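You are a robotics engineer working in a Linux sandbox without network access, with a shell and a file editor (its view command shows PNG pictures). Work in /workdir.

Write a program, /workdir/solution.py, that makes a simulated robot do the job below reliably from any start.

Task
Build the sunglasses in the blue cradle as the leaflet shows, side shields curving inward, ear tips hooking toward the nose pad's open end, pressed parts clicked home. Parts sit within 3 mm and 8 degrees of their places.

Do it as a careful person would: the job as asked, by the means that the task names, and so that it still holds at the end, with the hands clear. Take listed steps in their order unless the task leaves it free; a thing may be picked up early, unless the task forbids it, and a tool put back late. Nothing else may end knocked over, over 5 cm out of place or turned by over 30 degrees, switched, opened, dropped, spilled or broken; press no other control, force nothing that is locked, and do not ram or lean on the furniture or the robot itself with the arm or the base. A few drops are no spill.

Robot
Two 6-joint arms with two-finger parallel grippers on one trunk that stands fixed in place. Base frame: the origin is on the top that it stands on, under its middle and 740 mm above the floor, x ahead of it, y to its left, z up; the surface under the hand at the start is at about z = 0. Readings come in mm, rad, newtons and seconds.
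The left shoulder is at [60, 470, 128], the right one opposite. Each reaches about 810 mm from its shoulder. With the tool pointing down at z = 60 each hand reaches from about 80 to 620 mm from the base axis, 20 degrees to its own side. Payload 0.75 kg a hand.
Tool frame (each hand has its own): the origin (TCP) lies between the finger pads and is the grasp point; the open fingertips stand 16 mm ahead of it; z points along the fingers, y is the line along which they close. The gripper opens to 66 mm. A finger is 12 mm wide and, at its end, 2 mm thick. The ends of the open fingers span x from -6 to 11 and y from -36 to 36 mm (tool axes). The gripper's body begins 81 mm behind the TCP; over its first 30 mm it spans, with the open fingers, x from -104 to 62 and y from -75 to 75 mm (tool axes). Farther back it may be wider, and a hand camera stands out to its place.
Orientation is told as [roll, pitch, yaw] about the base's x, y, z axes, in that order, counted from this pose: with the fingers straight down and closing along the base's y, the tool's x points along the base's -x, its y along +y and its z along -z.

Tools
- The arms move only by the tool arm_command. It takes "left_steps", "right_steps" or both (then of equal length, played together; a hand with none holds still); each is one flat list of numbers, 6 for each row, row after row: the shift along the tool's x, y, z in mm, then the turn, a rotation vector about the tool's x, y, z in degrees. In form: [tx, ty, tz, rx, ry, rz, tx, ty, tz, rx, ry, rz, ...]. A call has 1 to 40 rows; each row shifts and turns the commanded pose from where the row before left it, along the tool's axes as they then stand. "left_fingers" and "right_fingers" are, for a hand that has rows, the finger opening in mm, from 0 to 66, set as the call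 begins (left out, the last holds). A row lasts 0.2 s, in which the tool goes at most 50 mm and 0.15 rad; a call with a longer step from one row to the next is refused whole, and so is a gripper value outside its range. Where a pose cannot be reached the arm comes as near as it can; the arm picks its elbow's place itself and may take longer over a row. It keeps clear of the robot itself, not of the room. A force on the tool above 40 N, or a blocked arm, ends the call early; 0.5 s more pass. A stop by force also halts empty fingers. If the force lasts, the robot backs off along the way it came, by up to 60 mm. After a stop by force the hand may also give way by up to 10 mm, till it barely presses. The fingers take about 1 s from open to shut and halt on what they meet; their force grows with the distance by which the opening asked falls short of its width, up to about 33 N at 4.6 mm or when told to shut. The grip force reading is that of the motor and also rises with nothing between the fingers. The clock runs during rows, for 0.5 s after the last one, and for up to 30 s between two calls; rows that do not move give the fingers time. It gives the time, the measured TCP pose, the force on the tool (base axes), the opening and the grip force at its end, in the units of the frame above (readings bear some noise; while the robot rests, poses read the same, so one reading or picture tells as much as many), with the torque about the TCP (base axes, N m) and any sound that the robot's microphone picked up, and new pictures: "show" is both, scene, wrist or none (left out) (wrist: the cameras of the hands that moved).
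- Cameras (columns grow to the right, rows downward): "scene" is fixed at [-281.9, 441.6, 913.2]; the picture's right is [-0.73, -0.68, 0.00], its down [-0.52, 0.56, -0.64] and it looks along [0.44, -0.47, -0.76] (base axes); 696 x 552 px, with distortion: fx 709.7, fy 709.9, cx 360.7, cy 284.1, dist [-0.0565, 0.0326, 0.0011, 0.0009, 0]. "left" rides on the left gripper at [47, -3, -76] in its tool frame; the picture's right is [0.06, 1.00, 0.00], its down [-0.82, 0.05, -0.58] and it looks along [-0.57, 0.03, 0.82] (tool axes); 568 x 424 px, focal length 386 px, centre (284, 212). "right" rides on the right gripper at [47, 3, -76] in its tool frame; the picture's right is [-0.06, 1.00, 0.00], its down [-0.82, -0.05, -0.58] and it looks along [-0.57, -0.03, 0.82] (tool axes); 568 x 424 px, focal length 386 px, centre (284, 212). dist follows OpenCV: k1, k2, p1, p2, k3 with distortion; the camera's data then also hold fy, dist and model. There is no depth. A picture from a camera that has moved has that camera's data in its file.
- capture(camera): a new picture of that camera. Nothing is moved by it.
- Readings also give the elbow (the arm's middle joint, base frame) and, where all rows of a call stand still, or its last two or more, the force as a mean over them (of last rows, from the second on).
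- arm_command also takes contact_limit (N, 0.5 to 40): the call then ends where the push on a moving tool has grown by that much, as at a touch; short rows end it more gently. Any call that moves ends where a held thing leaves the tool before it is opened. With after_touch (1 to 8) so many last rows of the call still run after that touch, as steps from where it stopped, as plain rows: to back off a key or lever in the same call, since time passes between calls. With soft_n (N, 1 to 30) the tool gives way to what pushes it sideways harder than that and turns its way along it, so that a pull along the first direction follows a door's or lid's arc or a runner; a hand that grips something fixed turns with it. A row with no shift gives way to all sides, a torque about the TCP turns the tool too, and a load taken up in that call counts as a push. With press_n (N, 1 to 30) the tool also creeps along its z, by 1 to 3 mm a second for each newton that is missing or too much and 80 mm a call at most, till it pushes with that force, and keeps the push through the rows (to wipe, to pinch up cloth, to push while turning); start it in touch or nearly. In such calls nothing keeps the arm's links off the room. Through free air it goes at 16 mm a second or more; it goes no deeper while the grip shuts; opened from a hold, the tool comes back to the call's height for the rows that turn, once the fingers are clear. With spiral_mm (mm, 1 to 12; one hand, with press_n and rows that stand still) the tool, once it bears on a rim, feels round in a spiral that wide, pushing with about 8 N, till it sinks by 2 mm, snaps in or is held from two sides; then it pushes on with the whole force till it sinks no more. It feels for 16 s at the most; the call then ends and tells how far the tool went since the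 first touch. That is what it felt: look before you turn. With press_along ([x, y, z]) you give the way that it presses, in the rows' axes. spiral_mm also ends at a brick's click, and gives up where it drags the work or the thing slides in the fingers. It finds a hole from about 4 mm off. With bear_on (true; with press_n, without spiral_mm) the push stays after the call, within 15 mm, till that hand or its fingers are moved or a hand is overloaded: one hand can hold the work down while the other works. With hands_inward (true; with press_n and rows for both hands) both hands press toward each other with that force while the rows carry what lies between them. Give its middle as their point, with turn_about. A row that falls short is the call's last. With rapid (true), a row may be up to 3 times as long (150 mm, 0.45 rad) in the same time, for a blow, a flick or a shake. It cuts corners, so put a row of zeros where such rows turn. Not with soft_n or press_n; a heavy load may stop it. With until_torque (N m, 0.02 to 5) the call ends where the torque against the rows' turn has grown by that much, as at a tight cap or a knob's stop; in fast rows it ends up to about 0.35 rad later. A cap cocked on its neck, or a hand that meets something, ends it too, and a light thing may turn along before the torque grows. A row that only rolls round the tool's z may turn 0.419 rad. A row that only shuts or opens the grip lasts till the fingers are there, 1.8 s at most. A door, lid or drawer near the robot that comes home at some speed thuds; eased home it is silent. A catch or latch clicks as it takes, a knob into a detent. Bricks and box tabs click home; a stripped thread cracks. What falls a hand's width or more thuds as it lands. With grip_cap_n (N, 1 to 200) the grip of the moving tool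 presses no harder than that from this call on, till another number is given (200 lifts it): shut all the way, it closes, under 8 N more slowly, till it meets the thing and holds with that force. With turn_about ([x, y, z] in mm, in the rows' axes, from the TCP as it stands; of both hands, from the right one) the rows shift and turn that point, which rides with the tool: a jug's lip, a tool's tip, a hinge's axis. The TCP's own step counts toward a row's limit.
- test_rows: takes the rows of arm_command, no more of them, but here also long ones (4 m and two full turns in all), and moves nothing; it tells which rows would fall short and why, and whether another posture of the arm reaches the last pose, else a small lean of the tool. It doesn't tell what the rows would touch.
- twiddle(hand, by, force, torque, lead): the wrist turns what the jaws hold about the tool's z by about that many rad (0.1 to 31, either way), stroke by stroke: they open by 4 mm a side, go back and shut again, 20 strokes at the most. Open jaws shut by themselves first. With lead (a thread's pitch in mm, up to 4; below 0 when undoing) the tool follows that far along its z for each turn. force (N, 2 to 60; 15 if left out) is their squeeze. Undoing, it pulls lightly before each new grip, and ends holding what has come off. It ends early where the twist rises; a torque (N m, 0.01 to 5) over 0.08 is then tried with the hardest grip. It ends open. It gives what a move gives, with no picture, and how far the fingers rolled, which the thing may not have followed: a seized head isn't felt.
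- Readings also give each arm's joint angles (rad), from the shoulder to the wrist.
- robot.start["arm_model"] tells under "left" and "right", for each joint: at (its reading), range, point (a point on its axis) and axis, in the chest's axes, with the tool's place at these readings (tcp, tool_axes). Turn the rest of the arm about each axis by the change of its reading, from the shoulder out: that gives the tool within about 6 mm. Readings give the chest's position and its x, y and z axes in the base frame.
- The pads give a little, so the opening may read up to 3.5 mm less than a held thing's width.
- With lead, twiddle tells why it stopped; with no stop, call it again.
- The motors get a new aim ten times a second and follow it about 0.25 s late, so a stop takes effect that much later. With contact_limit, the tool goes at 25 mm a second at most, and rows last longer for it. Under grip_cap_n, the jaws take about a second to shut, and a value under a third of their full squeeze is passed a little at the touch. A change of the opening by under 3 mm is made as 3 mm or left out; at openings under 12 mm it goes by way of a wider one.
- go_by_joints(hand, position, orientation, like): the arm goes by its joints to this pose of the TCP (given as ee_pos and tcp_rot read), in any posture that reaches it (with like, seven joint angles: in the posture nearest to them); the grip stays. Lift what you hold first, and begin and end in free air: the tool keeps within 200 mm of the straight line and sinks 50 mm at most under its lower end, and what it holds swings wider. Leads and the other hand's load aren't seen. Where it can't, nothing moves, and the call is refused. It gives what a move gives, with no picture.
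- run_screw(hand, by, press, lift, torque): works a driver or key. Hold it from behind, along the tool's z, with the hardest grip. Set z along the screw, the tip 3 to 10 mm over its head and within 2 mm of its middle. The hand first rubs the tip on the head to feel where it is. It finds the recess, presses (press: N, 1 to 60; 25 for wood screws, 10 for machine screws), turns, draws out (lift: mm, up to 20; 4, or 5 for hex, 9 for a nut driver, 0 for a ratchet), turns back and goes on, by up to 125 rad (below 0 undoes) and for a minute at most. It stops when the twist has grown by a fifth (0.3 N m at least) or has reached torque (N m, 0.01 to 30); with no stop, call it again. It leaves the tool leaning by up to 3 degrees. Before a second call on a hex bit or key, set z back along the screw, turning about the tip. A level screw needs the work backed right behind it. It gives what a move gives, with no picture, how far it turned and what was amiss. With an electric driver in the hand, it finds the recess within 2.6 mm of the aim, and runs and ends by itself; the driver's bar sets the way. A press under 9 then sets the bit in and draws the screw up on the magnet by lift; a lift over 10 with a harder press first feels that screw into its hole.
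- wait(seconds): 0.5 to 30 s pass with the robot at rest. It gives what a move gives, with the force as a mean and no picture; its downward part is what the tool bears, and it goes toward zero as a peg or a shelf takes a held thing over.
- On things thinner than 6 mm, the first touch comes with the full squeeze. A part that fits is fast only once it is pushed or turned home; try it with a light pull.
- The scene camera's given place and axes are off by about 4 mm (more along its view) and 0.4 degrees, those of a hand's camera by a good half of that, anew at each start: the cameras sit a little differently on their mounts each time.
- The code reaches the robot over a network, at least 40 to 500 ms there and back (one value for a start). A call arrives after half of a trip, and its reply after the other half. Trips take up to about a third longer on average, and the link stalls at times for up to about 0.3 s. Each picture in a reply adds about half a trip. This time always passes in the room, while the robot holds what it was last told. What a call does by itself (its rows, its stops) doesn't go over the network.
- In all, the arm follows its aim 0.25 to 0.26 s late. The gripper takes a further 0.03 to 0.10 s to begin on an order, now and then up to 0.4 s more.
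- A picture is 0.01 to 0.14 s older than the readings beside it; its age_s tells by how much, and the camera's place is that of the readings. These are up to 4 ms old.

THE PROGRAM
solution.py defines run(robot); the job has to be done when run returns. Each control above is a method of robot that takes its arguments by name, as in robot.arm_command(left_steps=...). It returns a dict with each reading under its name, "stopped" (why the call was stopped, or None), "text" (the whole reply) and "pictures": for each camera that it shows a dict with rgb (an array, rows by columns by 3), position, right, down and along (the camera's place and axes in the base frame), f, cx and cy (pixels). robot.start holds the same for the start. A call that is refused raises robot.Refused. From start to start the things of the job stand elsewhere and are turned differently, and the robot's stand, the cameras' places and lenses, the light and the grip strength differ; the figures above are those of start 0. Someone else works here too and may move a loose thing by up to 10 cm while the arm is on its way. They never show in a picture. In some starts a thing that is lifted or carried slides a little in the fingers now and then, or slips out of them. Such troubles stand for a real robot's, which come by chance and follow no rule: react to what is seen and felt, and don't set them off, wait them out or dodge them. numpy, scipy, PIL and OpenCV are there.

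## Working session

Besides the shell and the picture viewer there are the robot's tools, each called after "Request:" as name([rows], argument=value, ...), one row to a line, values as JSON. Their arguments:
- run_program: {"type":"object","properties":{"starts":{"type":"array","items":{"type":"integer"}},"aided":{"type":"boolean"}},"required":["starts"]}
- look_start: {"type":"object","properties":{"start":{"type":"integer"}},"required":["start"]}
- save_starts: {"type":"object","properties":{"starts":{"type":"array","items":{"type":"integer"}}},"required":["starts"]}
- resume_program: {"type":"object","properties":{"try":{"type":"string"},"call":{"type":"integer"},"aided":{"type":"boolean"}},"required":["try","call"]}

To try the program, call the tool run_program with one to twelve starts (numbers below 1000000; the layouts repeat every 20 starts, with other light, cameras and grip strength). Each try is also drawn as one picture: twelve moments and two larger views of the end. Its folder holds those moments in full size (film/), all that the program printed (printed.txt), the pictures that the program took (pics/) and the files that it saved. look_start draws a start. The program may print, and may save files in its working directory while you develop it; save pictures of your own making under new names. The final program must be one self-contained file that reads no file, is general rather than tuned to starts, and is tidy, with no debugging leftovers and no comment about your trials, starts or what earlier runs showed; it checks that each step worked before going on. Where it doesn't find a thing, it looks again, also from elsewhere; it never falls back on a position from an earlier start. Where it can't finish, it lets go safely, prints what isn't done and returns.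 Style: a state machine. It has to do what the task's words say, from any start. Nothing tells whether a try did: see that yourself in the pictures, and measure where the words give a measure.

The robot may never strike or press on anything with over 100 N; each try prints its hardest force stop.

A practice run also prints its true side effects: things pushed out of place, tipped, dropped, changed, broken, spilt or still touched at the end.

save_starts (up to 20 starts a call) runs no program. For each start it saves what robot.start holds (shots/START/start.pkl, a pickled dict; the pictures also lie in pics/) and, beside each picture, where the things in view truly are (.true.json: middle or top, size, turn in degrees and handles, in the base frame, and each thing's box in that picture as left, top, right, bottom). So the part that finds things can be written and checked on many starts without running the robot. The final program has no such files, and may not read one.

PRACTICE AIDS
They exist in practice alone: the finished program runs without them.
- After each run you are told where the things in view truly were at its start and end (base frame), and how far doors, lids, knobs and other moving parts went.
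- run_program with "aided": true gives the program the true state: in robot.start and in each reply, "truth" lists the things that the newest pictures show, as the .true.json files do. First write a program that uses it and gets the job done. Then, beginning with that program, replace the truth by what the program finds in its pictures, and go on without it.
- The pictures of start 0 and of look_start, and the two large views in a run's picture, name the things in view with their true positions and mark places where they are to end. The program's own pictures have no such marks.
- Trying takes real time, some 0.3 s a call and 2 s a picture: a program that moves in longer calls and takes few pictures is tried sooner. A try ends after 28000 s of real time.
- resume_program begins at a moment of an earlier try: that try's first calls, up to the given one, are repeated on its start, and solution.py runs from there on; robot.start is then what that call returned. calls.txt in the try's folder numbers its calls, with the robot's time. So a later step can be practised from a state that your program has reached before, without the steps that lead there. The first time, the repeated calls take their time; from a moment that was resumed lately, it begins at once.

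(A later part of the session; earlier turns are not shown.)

```bash
cd /workdir; cat src/d_arm.py
```

```text
# ---------------------------------------------------------------- arms

TOUCH = 9.0         # N: a load that counts as having met something
FULL_GRIP = 200     # N: the cap that leaves the grip its whole force
ROW = 32.0          # mm: the most that the tool goes in one row


class Trouble(Exception):
    """A step did not work; the state machine recovers and tries again."""


class Arm:
    """One arm: its readings, the pose last commanded, and moves to true poses."""

    def __init__(self, robot, name, calibration):
        self.robot, self.name, self.calibration = robot, name, calibration
        self.side = 1 if name == 'left' else -1
        self.clicks, self.opening, self.adrift, self.seated = 0, None, True, False
        self.take(robot.start)
        self.aim = self.reading

    def take(self, reply):
        roll, pitch, yaw = reply[self.name + '_tcp_rot']
        rotation = turn(yaw * Z) @ turn(pitch * Y) @ turn(roll * X) @ TOOL_DOWN
        self.reading = pose(rotation, reply[self.name + '_ee_pos'])
        self.gap, self.squeeze = reply[self.name + '_finger_gap'], reply[self.name + '_grasp_force']
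        self.force = np.array(reply[self.name + '_force'], float)
        heard = [line for line in reply['text'].splitlines() if line.startswith('heard')]
        self.clicks += any('snap' in line or 'click' in line for line in heard)
        self.reply = reply

    def tool(self):
        return self.calibration.tool(self.side, self.reading)

    def error(self, tool, point=FINGERTIP):
        return apply(tool, point) - apply(self.tool(), point)

    def call(self, control, **arguments):
        try:
            self.take(getattr(self.robot, control)(**arguments))
        except self.robot.Refused as refusal:
            raise Trouble(f'a move was refused: {refusal}') from refusal
        if self.reply['stopped'] or 'as far as the arm can' in self.reply['text']:
            self.aim, self.adrift = self.reading, True
            raise Trouble(f'a move ended early: {self.reply["stopped"] or "out of reach"}')

    def anchor(self):
        """Rows count from the commanded pose, which is only roughly known at the start and after
        a stop. In free air, a move to where it is thought to be sets it exactly."""
        m = self.aim[:3, :3] @ TOOL_DOWN
        angles = np.arctan2(m[2, 1], m[2, 2]), -np.arcsin(m[2, 0]), np.arctan2(m[1, 0], m[0, 0])
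        with contextlib.suppress(self.robot.Refused):
            self.take(self.robot.go_by_joints(hand=self.name, position=self.aim[:3, 3].tolist(),
                                              orientation=np.array(angles).tolist(),
                                              like=np.array(self.reply[self.name + '_joint angles']).tolist()))
            self.adrift = bool(self.reply['stopped'])

    def rows(self, aims):
        """One row for each commanded pose, and the pose that they end at.
        What rounding takes from a row is added to the next."""
        rows, aim = [], self.aim
        for wanted in aims:
            move = to_twist(inverse(aim) @ wanted)
            shifted, turned = move[:3].round(1), (move[3:] / DEG).round(2)
            rows += [*shifted.tolist(), *turned.tolist()]
            aim = aim @ pose(turn(turned * DEG), shifted)
        return {self.name + '_steps': rows}, aim

    def allows(self, posture):
        """Asks the robot whether it would go to a posture."""
        way = np.linspace(backward(self.side, self.aim), posture, 7)[1:]
        rows, _ = self.rows([forward(self.side, joints) for joints in way])
        return "robot's body" not in self.robot.test_rows(**rows)['text']

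    def send(self, aims, **options):
        for first in range(0, len(aims), 40):
            rows, aim = self.rows(aims[first:first + 40])
            self.call('arm_command', **rows, **options)
            self.aim = aim

    def go(self, aim):
        """Commands a pose, along a straight line."""
        move = to_twist(inverse(self.aim) @ aim)
        count = int(max(size(move[:3]) / 6, size(move[3:]) / 0.05)) + 1
        self.send([blend(self.aim, aim, (k + 1) / count) for k in range(count)])

    def follow(self, postures):
        """Goes by the joints through the postures, with a short rest at each."""
        joints, aims = backward(self.side, self.aim), []
        for posture in postures:
            posture = posture + JOINT_FRICTION * np.tanh((posture - joints) / 0.02)
            way = np.linspace(joints, posture, int(way_length(self.side, joints, posture) / ROW) + 2)
            aims += [forward(self.side, step) for step in (*way[1:], posture)]
            joints = posture
        self.send(aims)

    def grip(self, opening, squeeze=FULL_GRIP):
        if opening != self.opening:
            rows = 3 + int(abs(self.gap - opening) / 14) + 4 * (opening == 0)
            self.opening = opening
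            self.send([self.aim] * rows, grip_cap_n=squeeze, **{self.name + '_fingers': float(opening)})

    def picture(self):
        self.send([self.aim], show='wrist')
        return Picture(self.reply['pictures'][self.name], self.side, self.reading, self.gap)

    def righted(self, aim, tool, point):
        """A commanded pose, turned about a point of the tool by what the true pose lacks."""
        missing = turn_vector(tool[:3, :3] @ self.tool()[:3, :3].T)
        gain = np.interp(size(missing), [0.4 * DEG, 1.5 * DEG], [0, 0.9])
        return turned_about(apply(aim, point), gain * missing) @ aim

    def reach(self, tool, point=FINGERTIP):
        """One straight move that takes out what is missing to a true pose."""
        self.go(shift(self.error(tool, point)) @ self.righted(self.aim, tool, point))

    def sinking(self, point):
        """How far a point of the tool sinks for each rad of each joint."""
        joints = backward(self.side, self.reading)
        heights = [apply(forward(self.side, joints + step), point)[2] for step in 1e-4 * np.eye(6)]
        return (apply(self.reading, point)[2] - np.array(heights)) / 1e-4

    def lower(self, tool, point=FINGERTIP, way=-Z, stride=12.0, near=0.5, press=TOUCH, within=0.0):
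        """Brings a point of the tool down near its true place, in steps that all go one way, since the
        joints stick when they turn back; so a large error is first taken out on a move upward.
        Ends early at a click or at a touch; within so many mm of the place it first presses.
        Takes the load off again, and gives the distance that is left.

        The joints are springs. Against a stop they are bent in the one way that pushes straight
        down, or the hand would drift sideways by millimetres and take the work along."""
        error, missing = self.error(tool, point), size(turn_vector(tool[:3, :3] @ self.tool()[:3, :3].T))
        if stride > 3 and (size(np.cross(error, way)) > 3.5 or missing > 2.5 * DEG):
            self.reach(shift(-(max(error @ way, 0) + 10) * way) @ tool, point)
        free, blocked, moving, clicks = self.aim, 0.0, True, self.clicks
        for _ in range(120):
            error, sinking = self.error(tool, point), self.sinking(point)
            stiffness, ahead = 1 / (sinking @ (sinking / JOINT_STIFFNESS)), error @ way
            load, pressing = blocked * stiffness, ahead < within
            if ahead < near or self.clicks > clicks or load > (press if pressing else TOUCH) or self.force[2] > 36:
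                break
            pushing = load > (1 if pressing else 4)
            step = min(4 / stiffness, 3.0) if pushing else np.clip(0.6 * ahead, 1.0 + 0.5 * near, stride)
            if not pushing:
                aside = beyond(error - ahead * way, 0.15 if moving else 0.7)
                free = shift(0.8 * aside) @ (self.righted(free, tool, point) if stride > 3 and moving else free)
            wanted = blocked + step * pushing
            free = shift((step - wanted + blocked) * way) @ free
            self.go(forward(self.side, backward(self.side, free) + wanted * stiffness * sinking / JOINT_STIFFNESS))
            made = ahead - self.error(tool, point) @ way
            moving = made > 0.4 * step or self.force[2] < 6
            blocked = max(blocked + step - made, 0.0) * (self.force[2] >= 6) * (0.75 if made > 0.7 * step else 1)
            free = shift((wanted - blocked) * way) @ free
        if blocked > 0.5:
            self.go(free)
        return self.error(tool, point) @ way

    def rise(self, height):
        """Goes straight up, in small steps at first."""
        top = shift(0, 0, height) @ self.tool()
        turned = self.calibration.joints(self.side, top) - backward(self.side, self.reading)
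        self.go(forward(self.side, backward(self.side, self.aim) + 2 * JOINT_FRICTION * np.tanh(turned / 0.01)))
        for _ in range(30):
            error = self.error(top)
            if error[2] < 4:
                break
            self.go(shift(*(0.7 * error[:2]), min(error[2] + 2, 4 + 0.8 * abs(height - error[2]), 17)) @ self.aim)


def way_length(side, start, end):
    """The length of the straight way between two postures, at the rate of its fastest stretch and with
    turns counted as what they do to the gripper's corners."""
    tools = [forward(side, joints) for joints in np.linspace(start, end, 7)]
    moves = np.array([to_twist(inverse(a) @ b) for a, b in zip(tools, tools[1:])]) * len(tools[1:])
    shifts, turns = np.linalg.norm(moves.reshape(-1, 2, 3), axis=2).max(0)
    return max(shifts, 290 * turns, 350 * np.abs(end - start).max())
```

```bash
cd /workdir; cat src/e_plan.py
```

```text
# ---------------------------------------------------------------- the parts of the leaflet

@dataclass
class Pinch:
    """Two faces by which a part can be held: the middle between them, the line along which the fingers
    close, the width, and how far the fingertips may reach past the middle, the best first. Only a firm
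    pinch is good enough for fitting the part; the others serve to move it or to turn it over."""
    middle: tuple
    axis: np.ndarray
    width: float
    depths: tuple
    cost: float = 0.0
    firm: bool = True
    slacks: tuple = (16, 11, 7, 5)      # by how much the open fingers may be wider


@dataclass(eq=False)
class Grasp:
    pinch: Pinch
    hand: np.ndarray            # the tool's pose in the part
    cost: float = 0.0


@dataclass(eq=False)
class Kind:
    """A kind of part. It is seated by 'grip' (pressed while held), by 'fingertips' (let go, then
    pressed from above) or by its own 'weight'."""
    shape: Shape
    pinches: list
    lead: float                 # height above its place at which it meets its mate
    entered: float              # height from which its mate guides it
    seated_by: str
    symmetries: tuple = (IDENTITY,)
    soft: bool = False
    squeeze: float = FULL_GRIP
    let_go: float = 0.0         # height above its place at which the fingers open

    def grasps(self):
        grasps = []
        for pinch, sense, swing in itertools.product(self.pinches, (1, -1), np.arange(0, 360, 10) * DEG):
            closing, along = sense * pinch.axis, turn(swing * pinch.axis) @ (X if pinch.axis[2] else -Z)
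            for rank, depth in enumerate(pinch.depths):
                hand = pose(np.c_[np.cross(closing, along), closing, along], pinch.middle + depth * along)
                hand = hand @ shift(-FINGERTIP)
                if gap_between([(GRIPPER, hand), *fingers_at(hand, pinch.width + 1)], [(self.shape, IDENTITY)], 1) > 0:
                    grasps.append(Grasp(pinch, hand, pinch.cost + 0.7 * rank))
        return grasps


@dataclass(eq=False)
class Part:
    name: str
    kind: Kind
    place: np.ndarray           # where it belongs, in the frame
    store: np.ndarray = None    # where the board has a holder for it
    mate: 'Part' = None         # the temple that it goes on
    carrier: object = None      # gives the pose of what it rides on; None while it is not found
    local: np.ndarray = None
    clicked: bool = False
    done: bool = False
    troubles: int = 0
    misses: tuple = ()          # the arms and tool rotations with which gripping it has failed

    @property
    def placed(self):
        return self.carrier() @ self.local

    def ride(self, carrier, placed):
        self.carrier, self.local = carrier, inverse(carrier()) @ placed


HALF_TURN = pose(turn(np.pi * Z))


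def leaflet_parts():
    """The parts in the leaflet's order. The nose pad's legs and the tips' hooks point along -x."""
    lens = Kind(lens_shape(), [Pinch((0, 0, 2), turn(k * np.pi / 4 * Z) @ X, 42, (1, -0.5)) for k in range(4)],
                3.0, 4.0, 'fingertips', let_go=4.0,
                symmetries=tuple(turned_about(2 * Z, flip * X) @ pose(turn(k * np.pi / 2 * Z))
                                 for flip in (0, np.pi) for k in range(4)))
    nose = Kind(nose_shape(), [Pinch((0, 0, 6.5), Y, 12.1, (2.5, 1)), Pinch((3, 0, 6.5), Y, 12.1, (2.5, 1), 0.6),
                               Pinch((-19.5, 0, 6.5), Y, 22, (2.5, 1), 2, False),
                               Pinch((0, 0, 5.5), Z, 11, (3, 1.5), 1, False)],
                5.7, 0.0, 'fingertips', soft=True, squeeze=8.0)
    shield = Kind(shield_shape(), [Pinch((0, 0, 15), Y, 11.1, (5, 2, -2)),
                                   Pinch((0, 10.9, 4.4), X, 49, (5, 3, 1), 1, False),
                                   Pinch((0, -3.5, 11), X, 18.5, (1.5, 0), 3, False),
                                   Pinch((0, 0, 11), Z, 22, (2, 0), 1, False)], 91.0, 70.0, 'weight')
    parts = [Part(f'{name} lens', lens, shift(0, side * RIM_Y, 21), shift(PEDESTAL_X, side * PEDESTAL_Y, 21))
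             for name, side in (('left', 1), ('right', -1))]
    parts.append(Part('nose pad', nose, shift(STUD_X, 0, 24)))
    temples, shields, tips = [], [], []
    for name, side, colour, tip_colour in (('left', 1, 'red', 'yellow'), ('right', -1, 'blue', 'green')):
        def at(height):
            return shift(SOCKET_X, side * SOCKET_Y, height)
        temple = Kind(temple_shape(colour), [Pinch((0, 0, 42), X, 11.8, (6, 2, 0.5, -1.5, -3)),
                                             Pinch((0, 0, 42), Y, 4.6, (6, 3, 0), 1)],
                      10.0, 4.0, 'grip', (IDENTITY, HALF_TURN))
        tip = Kind(tip_shape(tip_colour), [Pinch((0, 0, 10), Y, 9, (3, 1)),
                                           Pinch((0, 0, 8), X, 12.9, (3, 1, -1), 1, slacks=(44,))],
                   14.5, 8.5, 'grip', soft=True)
        temples.append(Part(f'{colour} temple', temple, at(20), shift(HOLDER_X, -side * HOLDER_Y, BOARD_TOP)))
        shields.append(Part(f'{name} shield', shield, at(30) @ (HALF_TURN if side > 0 else IDENTITY), mate=temples[-1]))
        tips.append(Part(f'{tip_colour} ear tip', tip, at(106.5), shift(HOLDER_X, side * PEG_Y, 15), temples[-1]))
    return parts + temples + shields + tips


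# ---------------------------------------------------------------- the room, and plans in it

CLEAR = 22.0        # mm kept from all things on the way between two places
FOOT = 580.0        # mm to either side: so far the table reaches at least, since the arms stand on it
ELBOW_ROOM = 74.0   # mm that an elbow's middle keeps from the table's edge, where a wall may stand
STEEPEST = 53 * DEG
REGRIP = 12.0       # what setting a part down and gripping it anew counts for among the costs


def way_in(tool):
    """The most nearly downward direction that keeps a thing between the open fingers."""
    return unit(tool[2, 1] * tool[:3, 1] - Z)


@dataclass
class Plan:
    """How to take a part from one pose to another: to its place, or to where it can be gripped anew."""
    arm: Arm
    grasp: Grasp
    target: np.ndarray
    cost: float
    symmetry: np.ndarray = None     # how the part is turned in its place
    settled: np.ndarray = None      # how it comes to lie, if it is set down
    effort: float = 0.0             # what it will then still cost


class World:
    """Where things are, and what the arms can do among them."""

    def __init__(self, robot):
        self.calibration = Calibration()
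        self.board, self.frame = self.calibration.board, self.calibration.frame
        self.arms = [Arm(robot, name, self.calibration) for name in ('left', 'right')]
        self.parts = leaflet_parts()
        for part in self.parts:
            if part.store is not None:
                part.carrier, part.local = self.board, part.store
        self.edges, self.leaflet, self.board_found = {1: FOOT, -1: FOOT}, None, False
        self.random = np.random.default_rng(0)

    @property
    def furniture(self):
        walls = [(WALL, shift(0, side * (edge + 15) - 15, 0)) for side, edge in self.edges.items()]
        return [(TABLE, IDENTITY), (STANDS, IDENTITY), *walls] + [(LEAFLET, self.leaflet)] * (self.leaflet is not None)

    def see_room(self, pictures):
        plane, pale = map_wood([self.view(picture) for picture in pictures])
        self.edges = {side: max(FOOT, find_edge(plane, pale, side)) for side in (1, -1)}
        leaflet = find_leaflet(plane, pale)
        self.leaflet = self.leaflet if leaflet is None else leaflet

    def held(self, arm):
        return [(part.kind.shape, part.local) for part in self.parts if part.carrier == arm.tool]

    def around(self, arm, without=None):
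        """Everything but the board, the frame, and this arm with what it holds."""
        other = self.arms[arm is self.arms[0]]
        return [*self.furniture, *hand_at(other.side, other.tool()), *fingers_at(other.tool(), other.gap),
                *((part.kind.shape, part.placed) for part in self.parts
                  if part.carrier not in (None, arm.tool) and part is not without)]

    def scene(self, arm, without=None):
        return [(BOARD, self.board()), (FRAME, self.frame())] * self.board_found + self.around(arm, without)

    def take_in(self, picture):
        arm = self.arms[picture.side < 0]
        self.calibration.see_board(picture, seen_from(self.board(), self.around(arm)), self.held(arm))
        return picture

    def look(self, arm):
        return self.take_in(arm.picture())

    def view(self, picture, without=None):
        arm, camera = self.arms[picture.side < 0], self.board() @ picture.camera
        fingers = fingers_at(camera @ inverse(self.calibration.mount(arm.side)), picture.gap)
        held = [(part.kind.shape, part.placed) for part in self.parts if part.carrier == arm.tool and part is not without]
        return View(picture, camera, self.scene(arm, without) + fingers + held)

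    def floors(self, point):
        """The heights on which a thing with its middle at a point may lie."""
        fixed = [(BOARD, self.board()), (FRAME, self.frame()), (TABLE, IDENTITY)]
        rays = np.array([Z, Z + 0.024 * X, Z - 0.024 * X, Z + 0.024 * Y, Z - 0.024 * Y])
        heights = np.maximum(500 - cast(seen_from(pose(TOOL_DOWN, (*point[:2], 500)), fixed), rays)[0], 0)
        return sorted({3 * round(height / 3) for height in heights if height < max(point[2], heights.min() + 1)})

    def elbow_room(self, arm, tool):
        return self.edges[arm.side] - ELBOW_ROOM - arm.side * elbow(arm.side, backward(arm.side, tool))[1]

    def allowed(self, arm, tool):
        """Whether the robot lets a hand come so near its own stands."""
        near = gap_between(hand_at(arm.side, tool) + fingers_at(tool, 66), [(STANDS, IDENTITY)], 60) < 60
        return not near or arm.allows(self.calibration.joints(arm.side, tool))

    def strain(self, arm, tool):
        """The cost of a tool pose to an arm; infinite where it is out of reach."""
        joints = self.calibration.joints(arm.side, tool)
        spare = to_spare(joints)
        if spare < 0.04 or self.elbow_room(arm, tool) < 0:
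            return np.inf
        return 0.08 / spare + (size(tool[:2, 3] - shoulder(arm.side)[:2]) / 500) ** 3 + 0.1 * joints[5] ** 2

    def room(self, arm, tool, opening, scene, held=(), enough=CLEAR + 3):
        """The gap that a hand leaves to a scene. The gripper's body is known less well than its fingers."""
        tips = gap_between(fingers_at(tool, opening) + seen_from(inverse(tool), held), scene, enough)
        return gap_between(hand_at(arm.side, tool), scene, tips + 5) - 5

    def headroom(self, arm, tool, opening, scene, held=(), way=-Z):
        """How far back along its way in a hand is clear of all things; None if it cannot get there."""
        for height in range(30, 170, 10):
            if np.isinf(self.strain(arm, shift(-(height + 10) * way) @ tool)):
                break
            if self.room(arm, shift(-height * way) @ tool, opening, scene, held) >= CLEAR:
                return height
        return None

    def access(self, arm, part, placed, grasp):
        """The cost of coming to a part, or leaving it, with open fingers, and the best opening for that."""
        tool, scene = placed @ grasp.hand, self.scene(arm, part)
        best, way = (np.inf, None), way_in(tool)
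        if self.room(arm, tool, grasp.pinch.width, scene, enough=2) < 0.7:
            return best
        scene.append((part.kind.shape, placed))
        for slack in grasp.pinch.slacks:
            if best[0] < 6 / slack:
                break
            opening, least = min(grasp.pinch.width + slack, 66), 6.0
            for height in (0, 8, 20, 40, 70):
                wanted = min(1 + height / 12, 3)
                least = min(least, self.room(arm, shift(-height * way) @ tool, opening, scene, enough=6) + 1 - wanted)
                if least < 0.7:
                    break
            if least >= 0.7 and 3 / least < best[0]:
                best = 3 / least, opening
        possible = best[1] and self.headroom(arm, tool, best[1], scene, way=way) and self.allowed(arm, tool)
        return best if possible else (np.inf, None)

    def cheapest(self, part, placed, plans, then=lambda plan: True):
        """The best of some plans that leaves room for the hand. placed is None for a part that is held."""
        best, picks = None, {}
        for plan in sorted(plans, key=lambda plan: plan.cost):
            if plan.cost == np.inf or best and plan.cost > best.cost - 2:
                break
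            key = plan.arm, plan.grasp
            if key not in picks:
                picks[key] = 1 if placed is None else self.access(plan.arm, part, placed, plan.grasp)[0]
            if np.isfinite(picks[key]):
                plan.cost += picks[key] + self.access(plan.arm, part, plan.target, plan.grasp)[0]
                if plan.cost < (best.cost if best else np.inf) and then(plan):
                    best = plan
        return best

    def picks(self, part, placed):
        """The arms and grasps that can reach a part at a pose, with their costs."""
        leaning = [(grasp, grasp.cost + tilt_cost(-placed[2, :3], grasp, 0.7)) for grasp in part.kind.grasps]
        picks = []
        for (grasp, cost), arm in itertools.product((entry for entry in leaning if entry[1] < np.inf), self.arms):
            tool = placed @ grasp.hand
            misses = sum(missed is arm and size(turn_vector(rotation.T @ tool[:3, :3])) < 25 * DEG
                         for missed, rotation in part.misses)
            picks.append((arm, grasp, cost + self.strain(arm, tool) + 5 * misses))
        return [pick for pick in picks if pick[2] < np.inf]

    def plan_fitting(self, part, placed, picks):
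        """The best plan that takes a part straight to its place."""
        plans, kind = [], part.kind
        for (arm, grasp, cost), symmetry in itertools.product(picks, kind.symmetries):
            target = self.frame() @ shift(0, 0, kind.let_go) @ part.place @ symmetry
            cost += 1.5 * tilt_cost(-target[2, :3], grasp) + 3 * (symmetry is not kind.symmetries[0])
            if cost < np.inf and grasp.pinch.firm:
                cost += 3 * blindness(kind.shape, grasp) if part.mate else 0
                cost += max(self.strain(arm, shift(0, 0, up) @ target @ grasp.hand) for up in (0, kind.lead + 40))
                plans.append(Plan(arm, grasp, target, cost, symmetry))
        return self.cheapest(part, placed, plans)

    def free_spots(self, part):
        """A few points of the mat, well apart, with the most room for a part and the fingers."""
        probe = Shape([disc(0, 0, 1, 1, 80, 'mat', '', 4)])
        scene = [(HOLDERS, self.board()), *(thing for thing in self.around(self.arms[0], part) if thing[0] is not TABLE)]
        margin = min(part.kind.shape.radius, 30)
        grid = itertools.product(np.arange(BOARD_X[0] + margin + 5, BOARD_X[1] - margin, 10), range(-210, 211, 10))
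        points = [apply(self.board(), (x, y, BOARD_TOP)) for x, y in grid]
        spots = []
        for room, point in best_of([(gap_between([(probe, shift(p))], scene, 45), p) for p in points], len(points)):
            if room > margin + 4 and all(size(point - other) > 70 for _, other in spots):
                spots.append((room, point))
        return spots[:6]

    def plan_resting(self, part, placed, picks):
        """The best plan that sets a part down where, and how, it is easier to take on from."""
        shape, plans, spots = part.kind.shape, [], self.free_spots(part)
        least, onward = efforts(part.kind)
        sides = [(face, effort) for face, effort in zip(shape.resting_faces, least) if effort < np.inf]
        for (arm, grasp, cost), (face, effort) in itertools.product(picks, sides):
            down, trouble = stance(shape, face, grasp)
            for (room, spot), yaw in itertools.product(spots * bool(trouble < np.inf), np.arange(0, 360, 30) * DEG):
                settled = lying(shape, face, yaw, spot, spot[2])
                target = settled @ turned_about(shape.middle, turn_vector(turn_between(down, face)))
                target = shift(0, 0, spot[2] - bottom(shape, target)) @ target
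                total = (cost + trouble + effort + 30 / room + self.strain(arm, target @ grasp.hand)
                         + size(spot[:2] - (self.frame() @ part.place)[:2, 3]) / 300)
                plans.append(Plan(arm, grasp, target, total, settled=settled, effort=effort))
        outcomes = {}

        def leads_on(plan):
            key = plan.settled.tobytes()
            if key not in outcomes:
                picks = self.picks(part, plan.settled)
                if plan.effort < REGRIP:
                    outcomes[key] = self.plan_fitting(part, plan.settled, picks)
                else:
                    outcomes[key] = any(self.access(arm, part, plan.settled, grasp)[1] for arm, grasp, cost in picks
                                        if cost + onward[grasp] < plan.effort + 4)
            return outcomes[key]
        return self.cheapest(part, placed, plans, leads_on)

    def plan(self, part, placed, picks):
        return self.plan_fitting(part, placed, picks) or self.plan_resting(part, placed, picks)

    def stands_free(self, arm, tool):
        return (self.strain(arm, tool) < np.inf and self.room(arm, tool, 66, self.scene(arm), self.held(arm)) >= CLEAR
                and self.allowed(arm, tool))

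    def lookouts(self, point, twist):
        """An arm and the tool poses from which its camera sees a point freely, from several sides."""
        def poses(arm):
            scene, radial = self.scene(arm), twist + np.arctan2(*(point - shoulder(arm.side))[1::-1])
            for azimuth, pitch in ((60, 12), (-35, 0), (125, 0), (-110, 0), (15, 30), (90, 28), (-70, 28),
                                   (180, 0), (150, -12), (-150, -12)):
                for distance in (230, 280, 340, 190):
                    tool = looking_at(point, distance, radial + azimuth * arm.side * DEG, pitch * DEG)
                    if (self.stands_free(arm, tool)
                            and cast(seen_from(tool @ MOUNTS[arm.side], scene), Z[None])[0][0] > distance - 25):
                        yield tool
                        break
        choices = [(arm, list(poses(arm))) for arm in self.arms]
        return max(choices, key=lambda choice: min(len(choice[1]), 3) + choice[0].side * point[1] / 1000)

    def park(self, arms):
        for arm in arms:
            parked = pose(tool_rotation(0), (260, 400 * arm.side, 230))
            if size(arm.error(parked)) > 40:
                self.travel(arm, parked)

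    def travel(self, arm, tool):
        """Takes a hand to a pose by a way that is clear of all things."""
        scene, held, ends = self.scene(arm), self.held(arm), [arm.tool(), tool]
        first, last = (min(CLEAR, self.room(arm, end, arm.gap, scene, held)) for end in ends)
        elbow_room = min(0, self.elbow_room(arm, ends[0])) - 4

        def clear(postures, widening):
            """Whether the room stays as wide as at the start, and widens by this share of the way."""
            gone = 0
            for start, end in zip(postures, postures[1:]):
                length, along = way_length(arm.side, start, end), 0
                while along < length:
                    step = self.calibration.tool(arm.side, forward(arm.side, start + (end - start) * along / length))
                    room = self.room(arm, step, arm.gap, scene, held)
                    if self.elbow_room(arm, step) < elbow_room or room < min(first + widening * gone, last) - 3:
                        return False
                    along, gone = along + max(room, 4), gone + max(room, 4)
            return True

        level = max(end[2, 3] for end in ends)
        for widening, attempt in itertools.product((0.15, 0), range(160 * (last > 6))):
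            lift, stray = 25 * (attempt % 8), 10 * (attempt // 8)
            vias = [shift(*self.random.normal(0, stray, 2), level + lift - end[2, 3]) @ end for end in ends]
            postures = [self.calibration.joints(arm.side, via) for via in (ends[0], *vias * (attempt > 0), tool)]
            if min(map(to_spare, postures[1:])) > 0.02 and clear(postures, widening):
                arm.follow(postures[1:])
                if arm.adrift and self.room(arm, tool, arm.gap, scene, held, 60) > 50:
                    arm.anchor()
                return
        raise Trouble('there is no clear way for the hand')


def tilt_cost(down, grasp, sideways=0.3):
    """The cost of the tool's lean when this direction of the part is down."""
    lean = angle(down, grasp.hand[:3, 2])
    return (lean / 0.6) ** 2 if lean < STEEPEST and abs(down @ grasp.hand[:3, 1]) < sideways else np.inf


def blindness(shape, grasp):
    """How much of the space just under a held part the hand's camera cannot see."""
    camera = grasp.hand @ MOUNTS[1]
    points = apply(inverse(camera), [(0, 0, -depth) for depth in (5, 9, 14, 20, 28)])
    scene = seen_from(camera, [(shape, IDENTITY), *fingers_at(grasp.hand, grasp.pinch.width)])
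    return (cast(scene, points / points[:, 2:])[0] < points[:, 2]).mean()


def stance(shape, face, grasp):
    """The best way to let a part go so that it settles on a face: its direction that is down, and the cost."""
    ways = [(face, np.inf)]
    for lean in np.array([0, 12, -12, 24, -24]) * DEG:
        down = turn(lean * grasp.hand[:3, 1]) @ face
        if tilt_cost(down, grasp) < np.inf and shape.falls_back(face, down):
            ways.append((down, tilt_cost(down, grasp) + (lean / 0.3) ** 2))
    return min(ways, key=lambda way: way[1])


@functools.cache
def efforts(kind):
    """The least cost of taking a part to its place, regrips included: from each face that it rests on,
    and from each grasp."""
    sides, grasps = kind.shape.resting_faces, kind.grasps
    lift = np.array([[grasp.cost + tilt_cost(face, grasp, 0.7) for grasp in grasps] for face in sides])
    rest = np.array([[stance(kind.shape, face, grasp)[1] for grasp in grasps] for face in sides])
    onward = np.array([min(tilt_cost(-symmetry[2, :3], grasp) for symmetry in kind.symmetries)
                       if grasp.pinch.firm else np.inf for grasp in grasps])
    for _ in range(3):
        effort = (lift + onward).min(1)
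        onward = np.minimum(onward, REGRIP + (rest + effort[:, None]).min(0))
    return effort, dict(zip(grasps, onward))
```

```bash
cd /workdir; cat src/f_job.py
```

```text
# ---------------------------------------------------------------- the state machine

MOST_TROUBLES = 10          # for one part, before the job is given up
PAD_STIFFNESS = 40.0        # N for each mm by which the opening reads less than what is held
FIRM = 31.0                 # N: the press that clicks a part home
VIEWS = [((185, 90), 350, 35), ((185, 270), 350, 35), ((400, 100), 400, 0), ((170, 60), 260, 12), ((440, 400), 380, 0)]
SLIDES = [(0.4, 0.5, 0.8, 0.03, 0.02, 0.03), (3, 0.5, 4, 0.04, 0.2, 0.04), (7, 0.5, 9, 0.05, 0.45, 0.05)]
FEELERS = [(0, 0), (0.7, 0), (-0.7, 0), (0, 0.6), (0, -0.6), (1.4, 0), (-1.4, 0)]    # mm beside a mouth, in turn


def upright_spread(placed, point, spreads, across=Y):
    """The spread of a part's pose about a point: along two level axes, the second near across, and up."""
    forth = unit(np.cross(across, Z))
    return spread_about(spreads, inverse(placed) @ pose(np.c_[forth, np.cross(Z, forth), Z], point))


class Job:
    """Each state is a method that gives the next state. A Trouble in any of them leads to recover."""

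    def __init__(self, robot):
        self.world = World(robot)
        self.part, self.plan, self.gripped = self.world.parts[0], None, None
        self.surveys, self.overview = 0, []

    def run(self):
        state = self.survey
        while state:
            try:
                state = state()
            except Trouble as trouble:
                print(f'{self.part.name}: {trouble}')
                self.part.troubles += 1
                state = self.recover if self.part.troubles < MOST_TROUBLES + 3 else None
        missing = [part.name for part in self.world.parts if not part.done]
        print('Not done: ' + ', '.join(missing) if missing else 'The sunglasses are built.')

    # -------- finding

    def survey(self):
        """Looks over the table with each hand in turn, from other places each time."""
        world, pictures = self.world, []
        self.surveys, self.overview, world.board_found = self.surveys + 1, [], False
        world.park(reversed(world.arms))
        for arm in reversed(world.arms):
            if not world.held(arm):
                arm.grip(66)
            for (x, y), distance, pitch in VIEWS:
                strays = world.random.uniform(-1, 1, (6, 3)) * (40, 50, 0.5) * (self.surveys > 1)
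                tools = (looking_at((x + dx, y * arm.side + dy, 0), distance, yaw, pitch * DEG) for dx, dy, yaw in strays)
                for tool in [tool for tool in tools if world.stands_free(arm, tool)][:1]:
                    world.travel(arm, tool)
                    pictures.append(self.find_board(arm))
            world.park([arm])
        if sum(picture.shows_board for picture in pictures) < 4:
            world.board_found = False
            raise Trouble('the board is not seen')
        world.see_room(pictures)
        self.overview = pictures
        return self.carry if self.holder() else self.find

    def find_board(self, arm):
        """One picture of the survey; the board is sought in all of it if it is not where it was."""
        world, picture = self.world, arm.picture()
        if not arm.seated and not world.held(arm):
            arm.seated = world.calibration.see_fingers(picture)
        if self.surveys > 1 or world.board_found:
            world.take_in(picture)
        if not picture.shows_board and not world.board_found:
            world.calibration.place_board(guess_board(picture, arm.tool() @ world.calibration.mount(arm.side)))
            world.take_in(picture)
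        world.board_found |= picture.shows_board
        return picture

    def find(self):
        """Takes a close look at what the survey shows of the parts that are missing."""
        world = self.world
        for part in world.parts:
            if part.carrier is None:
                points = sightings(part.kind.shape, [world.view(picture) for picture in self.overview])
                any(self.identify(part, point) for point in points[:5])
        self.overview = []
        if self.part.carrier is None:
            raise Trouble('it is not found')
        return self.survey if self.surveys < 2 and not all(part.carrier for part in world.parts) else self.choose

    def circle(self, point, count):
        """Yields an arm again and again, each time with its camera on a point from another side."""
        world = self.world
        arm, tools = world.lookouts(point, 0.7 * self.part.troubles)
        world.park(other for other in world.arms if other is not arm)
        arm.grip(66)
        for tool in tools[:count]:
            world.travel(arm, tool)
            yield arm

    def identify(self, part, point):
        """Finds how a part lies near a point, from as many sides as it takes to be sure."""
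        world, shape, pictures, placed = self.world, part.kind.shape, [], None
        part.carrier = None
        for arm in self.circle(point, 5):
            pictures.append(world.look(arm))
            if len(pictures) > 1:
                views = [world.view(picture) for picture in pictures]
                near = [seen for seen in sightings(shape, views) if size(seen - point) < 35]
                middle = near[0] if near else point
                placed, lead = recognise(shape, middle, world.floors(middle), views)
                if lead > 0.12 if placed is not None else len(pictures) > 1 + bool(near):
                    break
        if placed is not None:
            part.ride(world.board, placed)
        return placed is not None

    def sight(self, picture, part, spreads):
        """Finds a part that stands still in a picture, near where it is thought to be."""
        shape, placed = part.kind.shape, part.placed
        spread = upright_spread(placed, apply(placed, shape.middle), spreads)
        view = self.world.view(picture, part)
        found = track(shape, placed, spread, view)
        return None if found is None else without_depth(shape, found, placed, spread, view)

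    # -------- taking

    def choose(self):
        """Turns to the next part of the leaflet and plans how to move it."""
        world = self.world
        waiting = [part for part in world.parts if not part.done]
        if not waiting:
            return self.inspect
        part = self.part = waiting[0]
        if part.carrier is None:
            return self.survey
        for twin in waiting[1:] * (not part.troubles):
            if twin.kind is part.kind and twin.carrier and twin.placed[1, 3] > part.placed[1, 3]:
                (part.carrier, part.local), (twin.carrier, twin.local) = ((twin.carrier, twin.local),
                                                                          (part.carrier, part.local))
        world.park(world.arms)
        self.plan = world.plan(part, part.placed, world.picks(part, part.placed))
        if not self.plan:
            part.carrier = None
            raise Trouble('there is no way to grip it')
        return self.pick

    def pick(self):
        """Comes down on the part with open fingers, watching it, and grips it."""
        world, part, arm, grasp = self.world, self.part, self.plan.arm, self.plan.grasp
        way, opening = way_in(part.placed @ grasp.hand), world.access(arm, part, part.placed, grasp)[1]

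        def hand(height):
            return shift(-height * way) @ part.placed @ grasp.hand

        misses, part.misses = part.misses, (*part.misses, (arm, hand(0)[:3, :3]))
        arm.grip(opening)
        hover = world.headroom(arm, hand(0), opening, world.scene(arm), way=way)
        world.travel(arm, hand(hover + 10))
        arm.reach(hand(hover))
        for height in (hover, 16):
            arm.lower(hand(height), way=way, near=4)
            placed = self.sight(world.look(arm), part, [2, 2, 0.3, 0.03, 0.03, 0.05])
            if placed is not None:
                part.ride(world.board, placed)
            elif height < hover or in_view(arm, apply(part.placed, grasp.pinch.middle)):
                part.carrier = None
                raise Trouble('it is not where it was')
        if arm.lower(hand(0), way=way, stride=5) > 2:
            raise Trouble('the fingers met something on the way down')
        arm.grip(0, part.kind.squeeze)
        if not self.grips():
            arm.grip(opening)
            raise Trouble('the fingers did not close on it')
        part.misses = misses
        return self.lift

    def grips(self):
        width = self.plan.grasp.pinch.width
        return (0.45 * width if self.part.kind.soft else width - 3.5) < self.plan.arm.gap < width + 1.5

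    def holder(self):
        return self.plan.arm if self.plan and self.part.carrier == self.plan.arm.tool else None

    def lift(self):
        """Measures the part in the fingers while its height is known, and lifts it clear."""
        world, part, arm, pinch = self.world, self.part, self.plan.arm, self.plan.grasp.pinch
        part.ride(arm.tool, part.placed)
        part.local = self.gripped = between_pads(part.local, pinch)
        self.watch(self.world.look(arm), [1.5, 0.5, 0.4, 0.03, 0.04, 0.03])
        self.gripped = part.local
        world.calibration.after_contact(0.5)
        self.withdraw(arm)
        if not self.grips() or not self.watch(world.look(arm)):
            raise Trouble('it is not seen in the fingers')
        return self.carry

    def watch(self, picture, spreads=SLIDES[0]):
        """Finds the held part in a picture: as it was gripped, or else slid in the fingers."""
        part, arm = self.part, self.plan.arm
        shape, view, tool = part.kind.shape, self.world.view(picture, part), arm.tool()
        guess, best, pinch = tool @ self.gripped, -1, self.plan.grasp.pinch
        share = (arm.gap + arm.squeeze / PAD_STIFFNESS) / pinch.width
        squashed = part.kind.soft and share < 0.95
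        if squashed:
            shape = shape.squashed(pinch.middle, pinch.axis, share)
        for widths, enough in zip((spreads, *SLIDES[1:]), (0.8, 0.4, 0)):
            spread = upright_spread(guess, apply(tool, FINGERTIP), widths, tool[:3, 1])
            placed = track(shape, guess, spread, view)
            if placed is not None and (fit := agreement(shape, placed, [view], 1.5)) > best + 0.15:
                part.ride(arm.tool, without_depth(shape, placed, guess, spread, view) if squashed else placed)
                best, self.gripped = fit, self.gripped if widths is spreads else part.local
            if best > enough:
                break
        return best >= 0

    def withdraw(self, arm):
        """Takes a hand straight up until it is clear of all things, also if it then opens, or as far as it can."""
        world, tool, height = self.world, arm.tool(), 0
        scene, held = world.scene(arm), world.held(arm)
        openings = [arm.gap] if held else [arm.gap, 66]
        while any(world.room(arm, shift(0, 0, height) @ tool, opening, scene, held) < CLEAR for opening in openings):
            height += 10
            if height > 160 or np.isinf(world.strain(arm, shift(0, 0, height + 10) @ tool)):
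                break
        if height:
            arm.rise(height)

    # -------- carrying and fitting

    def carry(self):
        """Takes the held part above where it is to go; plans anew if it sits otherwise than planned."""
        world, part, arm = self.world, self.part, self.plan.arm
        slid = to_twist(part.local @ self.plan.grasp.hand)
        if size(slid[3:]) > 8 * DEG or size(apply(from_twist(slid), FINGERTIP) - FINGERTIP) > 4:
            grasp = Grasp(self.plan.grasp.pinch, inverse(part.local))
            self.plan = world.plan(part, None, [(arm, grasp, 0)]) or self.plan
        self.hover()
        return self.set_down if self.plan.symmetry is None else self.insert

    def hover(self):
        world, arm = self.world, self.plan.arm
        height = world.headroom(arm, self.holding(0), arm.gap, world.scene(arm), world.held(arm)) or 60
        world.travel(arm, self.holding(height + 10))
        arm.reach(self.holding(height), self.part.local[:3, 3])

    def holding(self, height, aside=(0, 0)):
        """The tool pose that has the held part so far above where it is to go."""
        part, plan = self.part, self.plan
        if plan.symmetry is None:
            return shift(*aside, height) @ plan.target @ inverse(part.local)
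        place = self.world.frame() @ part.place
        if part.mate:
            top = apply(part.mate.placed, (0, 0, place[2, 3] + min(height, part.kind.lead) - part.mate.placed[2, 3]))
            place[:2, 3] = top[:2]
        return place @ shift(*aside, height) @ plan.symmetry @ inverse(part.local)

    def sight_mouth(self):
        """One picture that shows the held part together with what it goes on."""
        world, mate = self.world, self.plan.symmetry is not None and self.part.mate
        picture = world.look(self.plan.arm)
        if not self.grips() or not self.watch(picture):
            raise Trouble('it is not seen in the fingers')
        if not picture.shows_board:
            world.board_found = False
            raise Trouble('the frame is not seen')
        if mate:
            seated = world.frame() @ mate.place
            spread = upright_spread(seated, seated[:3, 3], [0.3, 0.3, 0.2, 0.006, 0.006, 0.01])
            placed = track(mate.kind.shape, seated, spread, world.view(picture, mate))
            mate.ride(world.frame, seated if placed is None else placed)

    def sink(self, height, aside=(0, 0), **options):
        """Lowers the held part to a height above its place; gives the distance that is left."""
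        return self.plan.arm.lower(self.holding(height, aside), self.part.local[:3, 3], **options)

    def insert(self):
        """Aims the part at its mouth, feels it in, and presses it home if that is done in the grip."""
        part, kind, arm = self.part, self.part.kind, self.plan.arm
        clicks = arm.clicks
        for aside in FEELERS:
            for above, near in ((16, 4), (5, 1.5)):
                self.sink(kind.lead + above, aside, near=near)
                self.sight_mouth()
            self.sink(max(kind.lead + 1.5, kind.let_go), aside, stride=2)
            if self.sink(kind.entered, aside, stride=2.5) < 2.5:
                break
            arm.rise(kind.lead + 22 - (arm.error(self.holding(0)) @ -Z))
            self.world.calibration.after_contact(0.5)
        else:
            raise Trouble('it does not go in')
        if kind.seated_by == 'grip':
            self.sink(-4, aside, stride=2, press=FIRM, within=9)
            if arm.clicks == clicks:
                raise Trouble('it does not click')
        elif self.sink(kind.let_go, aside, stride=8, near=1) > 4:
            raise Trouble('it sticks on the way down')
        part.clicked = arm.clicks > clicks
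        self.let_go(self.world.frame, self.world.frame() @ part.place)
        return self.check

    def let_go(self, carrier, placed):
        """Opens the fingers as wide as there is room, and withdraws."""
        world, part, arm, pinch = self.world, self.part, self.plan.arm, self.plan.grasp.pinch

        def room(opening):
            return min(world.room(arm, shift(0, 0, up) @ arm.tool(), opening, scene, enough=2) for up in (0, 10, 25))

        part.ride(carrier, placed)
        scene = world.scene(arm, part)
        openings = [min(pinch.width + slack, 66) for slack in (pinch.slacks[0] + 8, *pinch.slacks)]
        arm.grip(next((opening for opening in openings if room(opening) > room(pinch.width) - 0.5), openings[-1]))
        world.calibration.after_contact()
        self.withdraw(arm)

    def set_down(self):
        """Puts the part on the mat, from where it can be gripped better."""
        part = self.part
        self.sink(14, near=4)
        self.sight_mouth()
        self.sink(bottom(part.kind.shape, self.plan.settled) - bottom(part.kind.shape, self.plan.target) - 0.5, stride=3)
        self.let_go(self.world.board, self.plan.settled)
        return self.review

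    def review(self):
        """Looks how a part lies that has been put down."""
        part = self.part
        part.troubles += 1
        if part.troubles >= MOST_TROUBLES or not self.identify(part, apply(part.placed, part.kind.shape.middle)):
            raise Trouble('it does not lie where it was put down')
        return self.choose

    def check(self):
        """Looks whether the part is in its place, and goes on by what is still to do."""
        world, part = self.world, self.part
        middle = apply(world.frame() @ part.place, part.kind.shape.middle)
        arms = itertools.chain([self.plan.arm], self.circle(middle, 3))
        if not any(self.shows_in_place(world.look(arm), part) for arm in arms):
            part.clicked = False
            self.identify(part, middle)
            raise Trouble('it is not in its place')
        if part.kind.seated_by == 'fingertips' and not part.clicked:
            return self.press
        part.done = True
        return self.choose

    def shows_in_place(self, picture, part):
        """Whether a picture shows a part seated, or lying ready to be pressed home."""
        placed = self.sight(picture, part, [1, 1, 1.5, 0.05, 0.05, 0.04])
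        if placed is None:
            return False
        away = to_twist(inverse(self.world.frame() @ part.place) @ placed)
        height, lean = (6, 12) if part.kind.seated_by == 'fingertips' and not part.clicked else (2.5, 7)
        return size(away[:2]) < 2.5 and away[2] < height and size(away[3:]) < lean * DEG

    def press(self):
        """Clicks the part home with the shut fingertips."""
        world, part, arm = self.world, self.part, self.plan.arm
        top, clicks = part.kind.shape.vertices[:, 2].max(), arm.clicks
        yaws = [pose(tool_rotation(yaw)) @ shift(-FINGERTIP) for yaw in np.arange(0, 360, 15) * DEG]

        def hand(turned, height):
            return shift(apply(world.frame() @ part.place, (0, 0, top + height))) @ turned

        turned = min(yaws, key=lambda turned: world.strain(arm, hand(turned, 0))
                     + size(turn_vector(arm.tool()[:3, :3].T @ turned[:3, :3]))
                     + 20 * (world.room(arm, hand(turned, 0), 0, world.scene(arm, part), enough=3) < 2))
        arm.grip(0)
        hover = world.headroom(arm, hand(turned, 0), 0, world.scene(arm)) or 60
        world.travel(arm, hand(turned, hover + 10))
        arm.reach(hand(turned, hover))
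        arm.lower(hand(turned, 12), near=4)
        world.look(arm)
        arm.lower(hand(turned, 4), stride=5, near=1.5)
        arm.lower(hand(turned, -5), stride=2, press=FIRM, within=11)
        part.clicked = arm.clicks > clicks
        world.calibration.after_contact()
        self.withdraw(arm)
        if not part.clicked:
            arm.grip(66)
            part.troubles += 1
            if part.troubles >= MOST_TROUBLES:
                raise Trouble('it does not click')
        return self.check

    # -------- trouble, and the end

    def recover(self):
        """Frees the hands, sees whether and how the part is still held, and picks up the job from there."""
        world, part, holder = self.world, self.part, self.holder()
        for arm in world.arms:
            with contextlib.suppress(Trouble):
                self.withdraw(arm)
        seen = holder and self.watch(world.look(holder)) and self.grips()
        if holder and holder.gap < 1:
            part.carrier = None
        if part.troubles >= MOST_TROUBLES:
            return self.finish
        if not world.board_found:
            return self.survey
        if self.holder():
            return self.carry if seen else self.put_aside
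        return self.find if self.overview else self.choose

    def put_aside(self):
        """Puts the held part gently on a free spot of the mat, as it is."""
        world, part, arm = self.world, self.part, self.plan.arm
        shape, placed, grasp = part.kind.shape, part.placed, Grasp(self.plan.grasp.pinch, inverse(part.local))
        plans = []
        for room, spot in world.free_spots(part):
            target = shift(*(spot - apply(placed, shape.middle))[:2], spot[2] - bottom(shape, placed)) @ placed
            plans.append(Plan(arm, grasp, target, world.strain(arm, target @ grasp.hand) + 60 / room))
        plan = world.cheapest(part, None, plans)
        if not plan:
            raise Trouble('there is no room to put it down')
        self.plan = plan
        self.hover()
        self.sink(0, stride=6)
        self.let_go(world.board, plan.target)
        return self.review

    def inspect(self):
        """Looks at the whole work from several sides, till each part has been seen in its place."""
        world, unseen = self.world, self.world.parts
        for arm in self.circle(apply(world.frame(), 60 * Z), 6):
            picture = world.look(arm)
            unseen = [part for part in unseen if not self.shows_in_place(picture, part)]
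            if not unseen:
                break
        for part in unseen:
            part.done = False
        return self.finish

    def finish(self):
        """Puts down what is still held and takes the hands away."""
        if self.holder():
            self.put_aside()
        self.world.park(self.world.arms)


def in_view(arm, point):
    """Whether a point is well inside the picture of a hand's camera."""
    return angle(apply(inverse(arm.tool() @ MOUNTS[arm.side]), point), Z) < 24 * DEG


def between_pads(local, pinch):
    """A part's pose in the tool once the fingers have squared and centred it."""
    axis, middle = local[:3, :3] @ pinch.axis, apply(local, pinch.middle)
    squared = turned_about(middle, turn_vector(turn_between(axis, np.sign(axis[1]) * Y))) @ local
    return shift(0, -middle[1], 0) @ squared


def run(robot):
    Job(robot).run()
```

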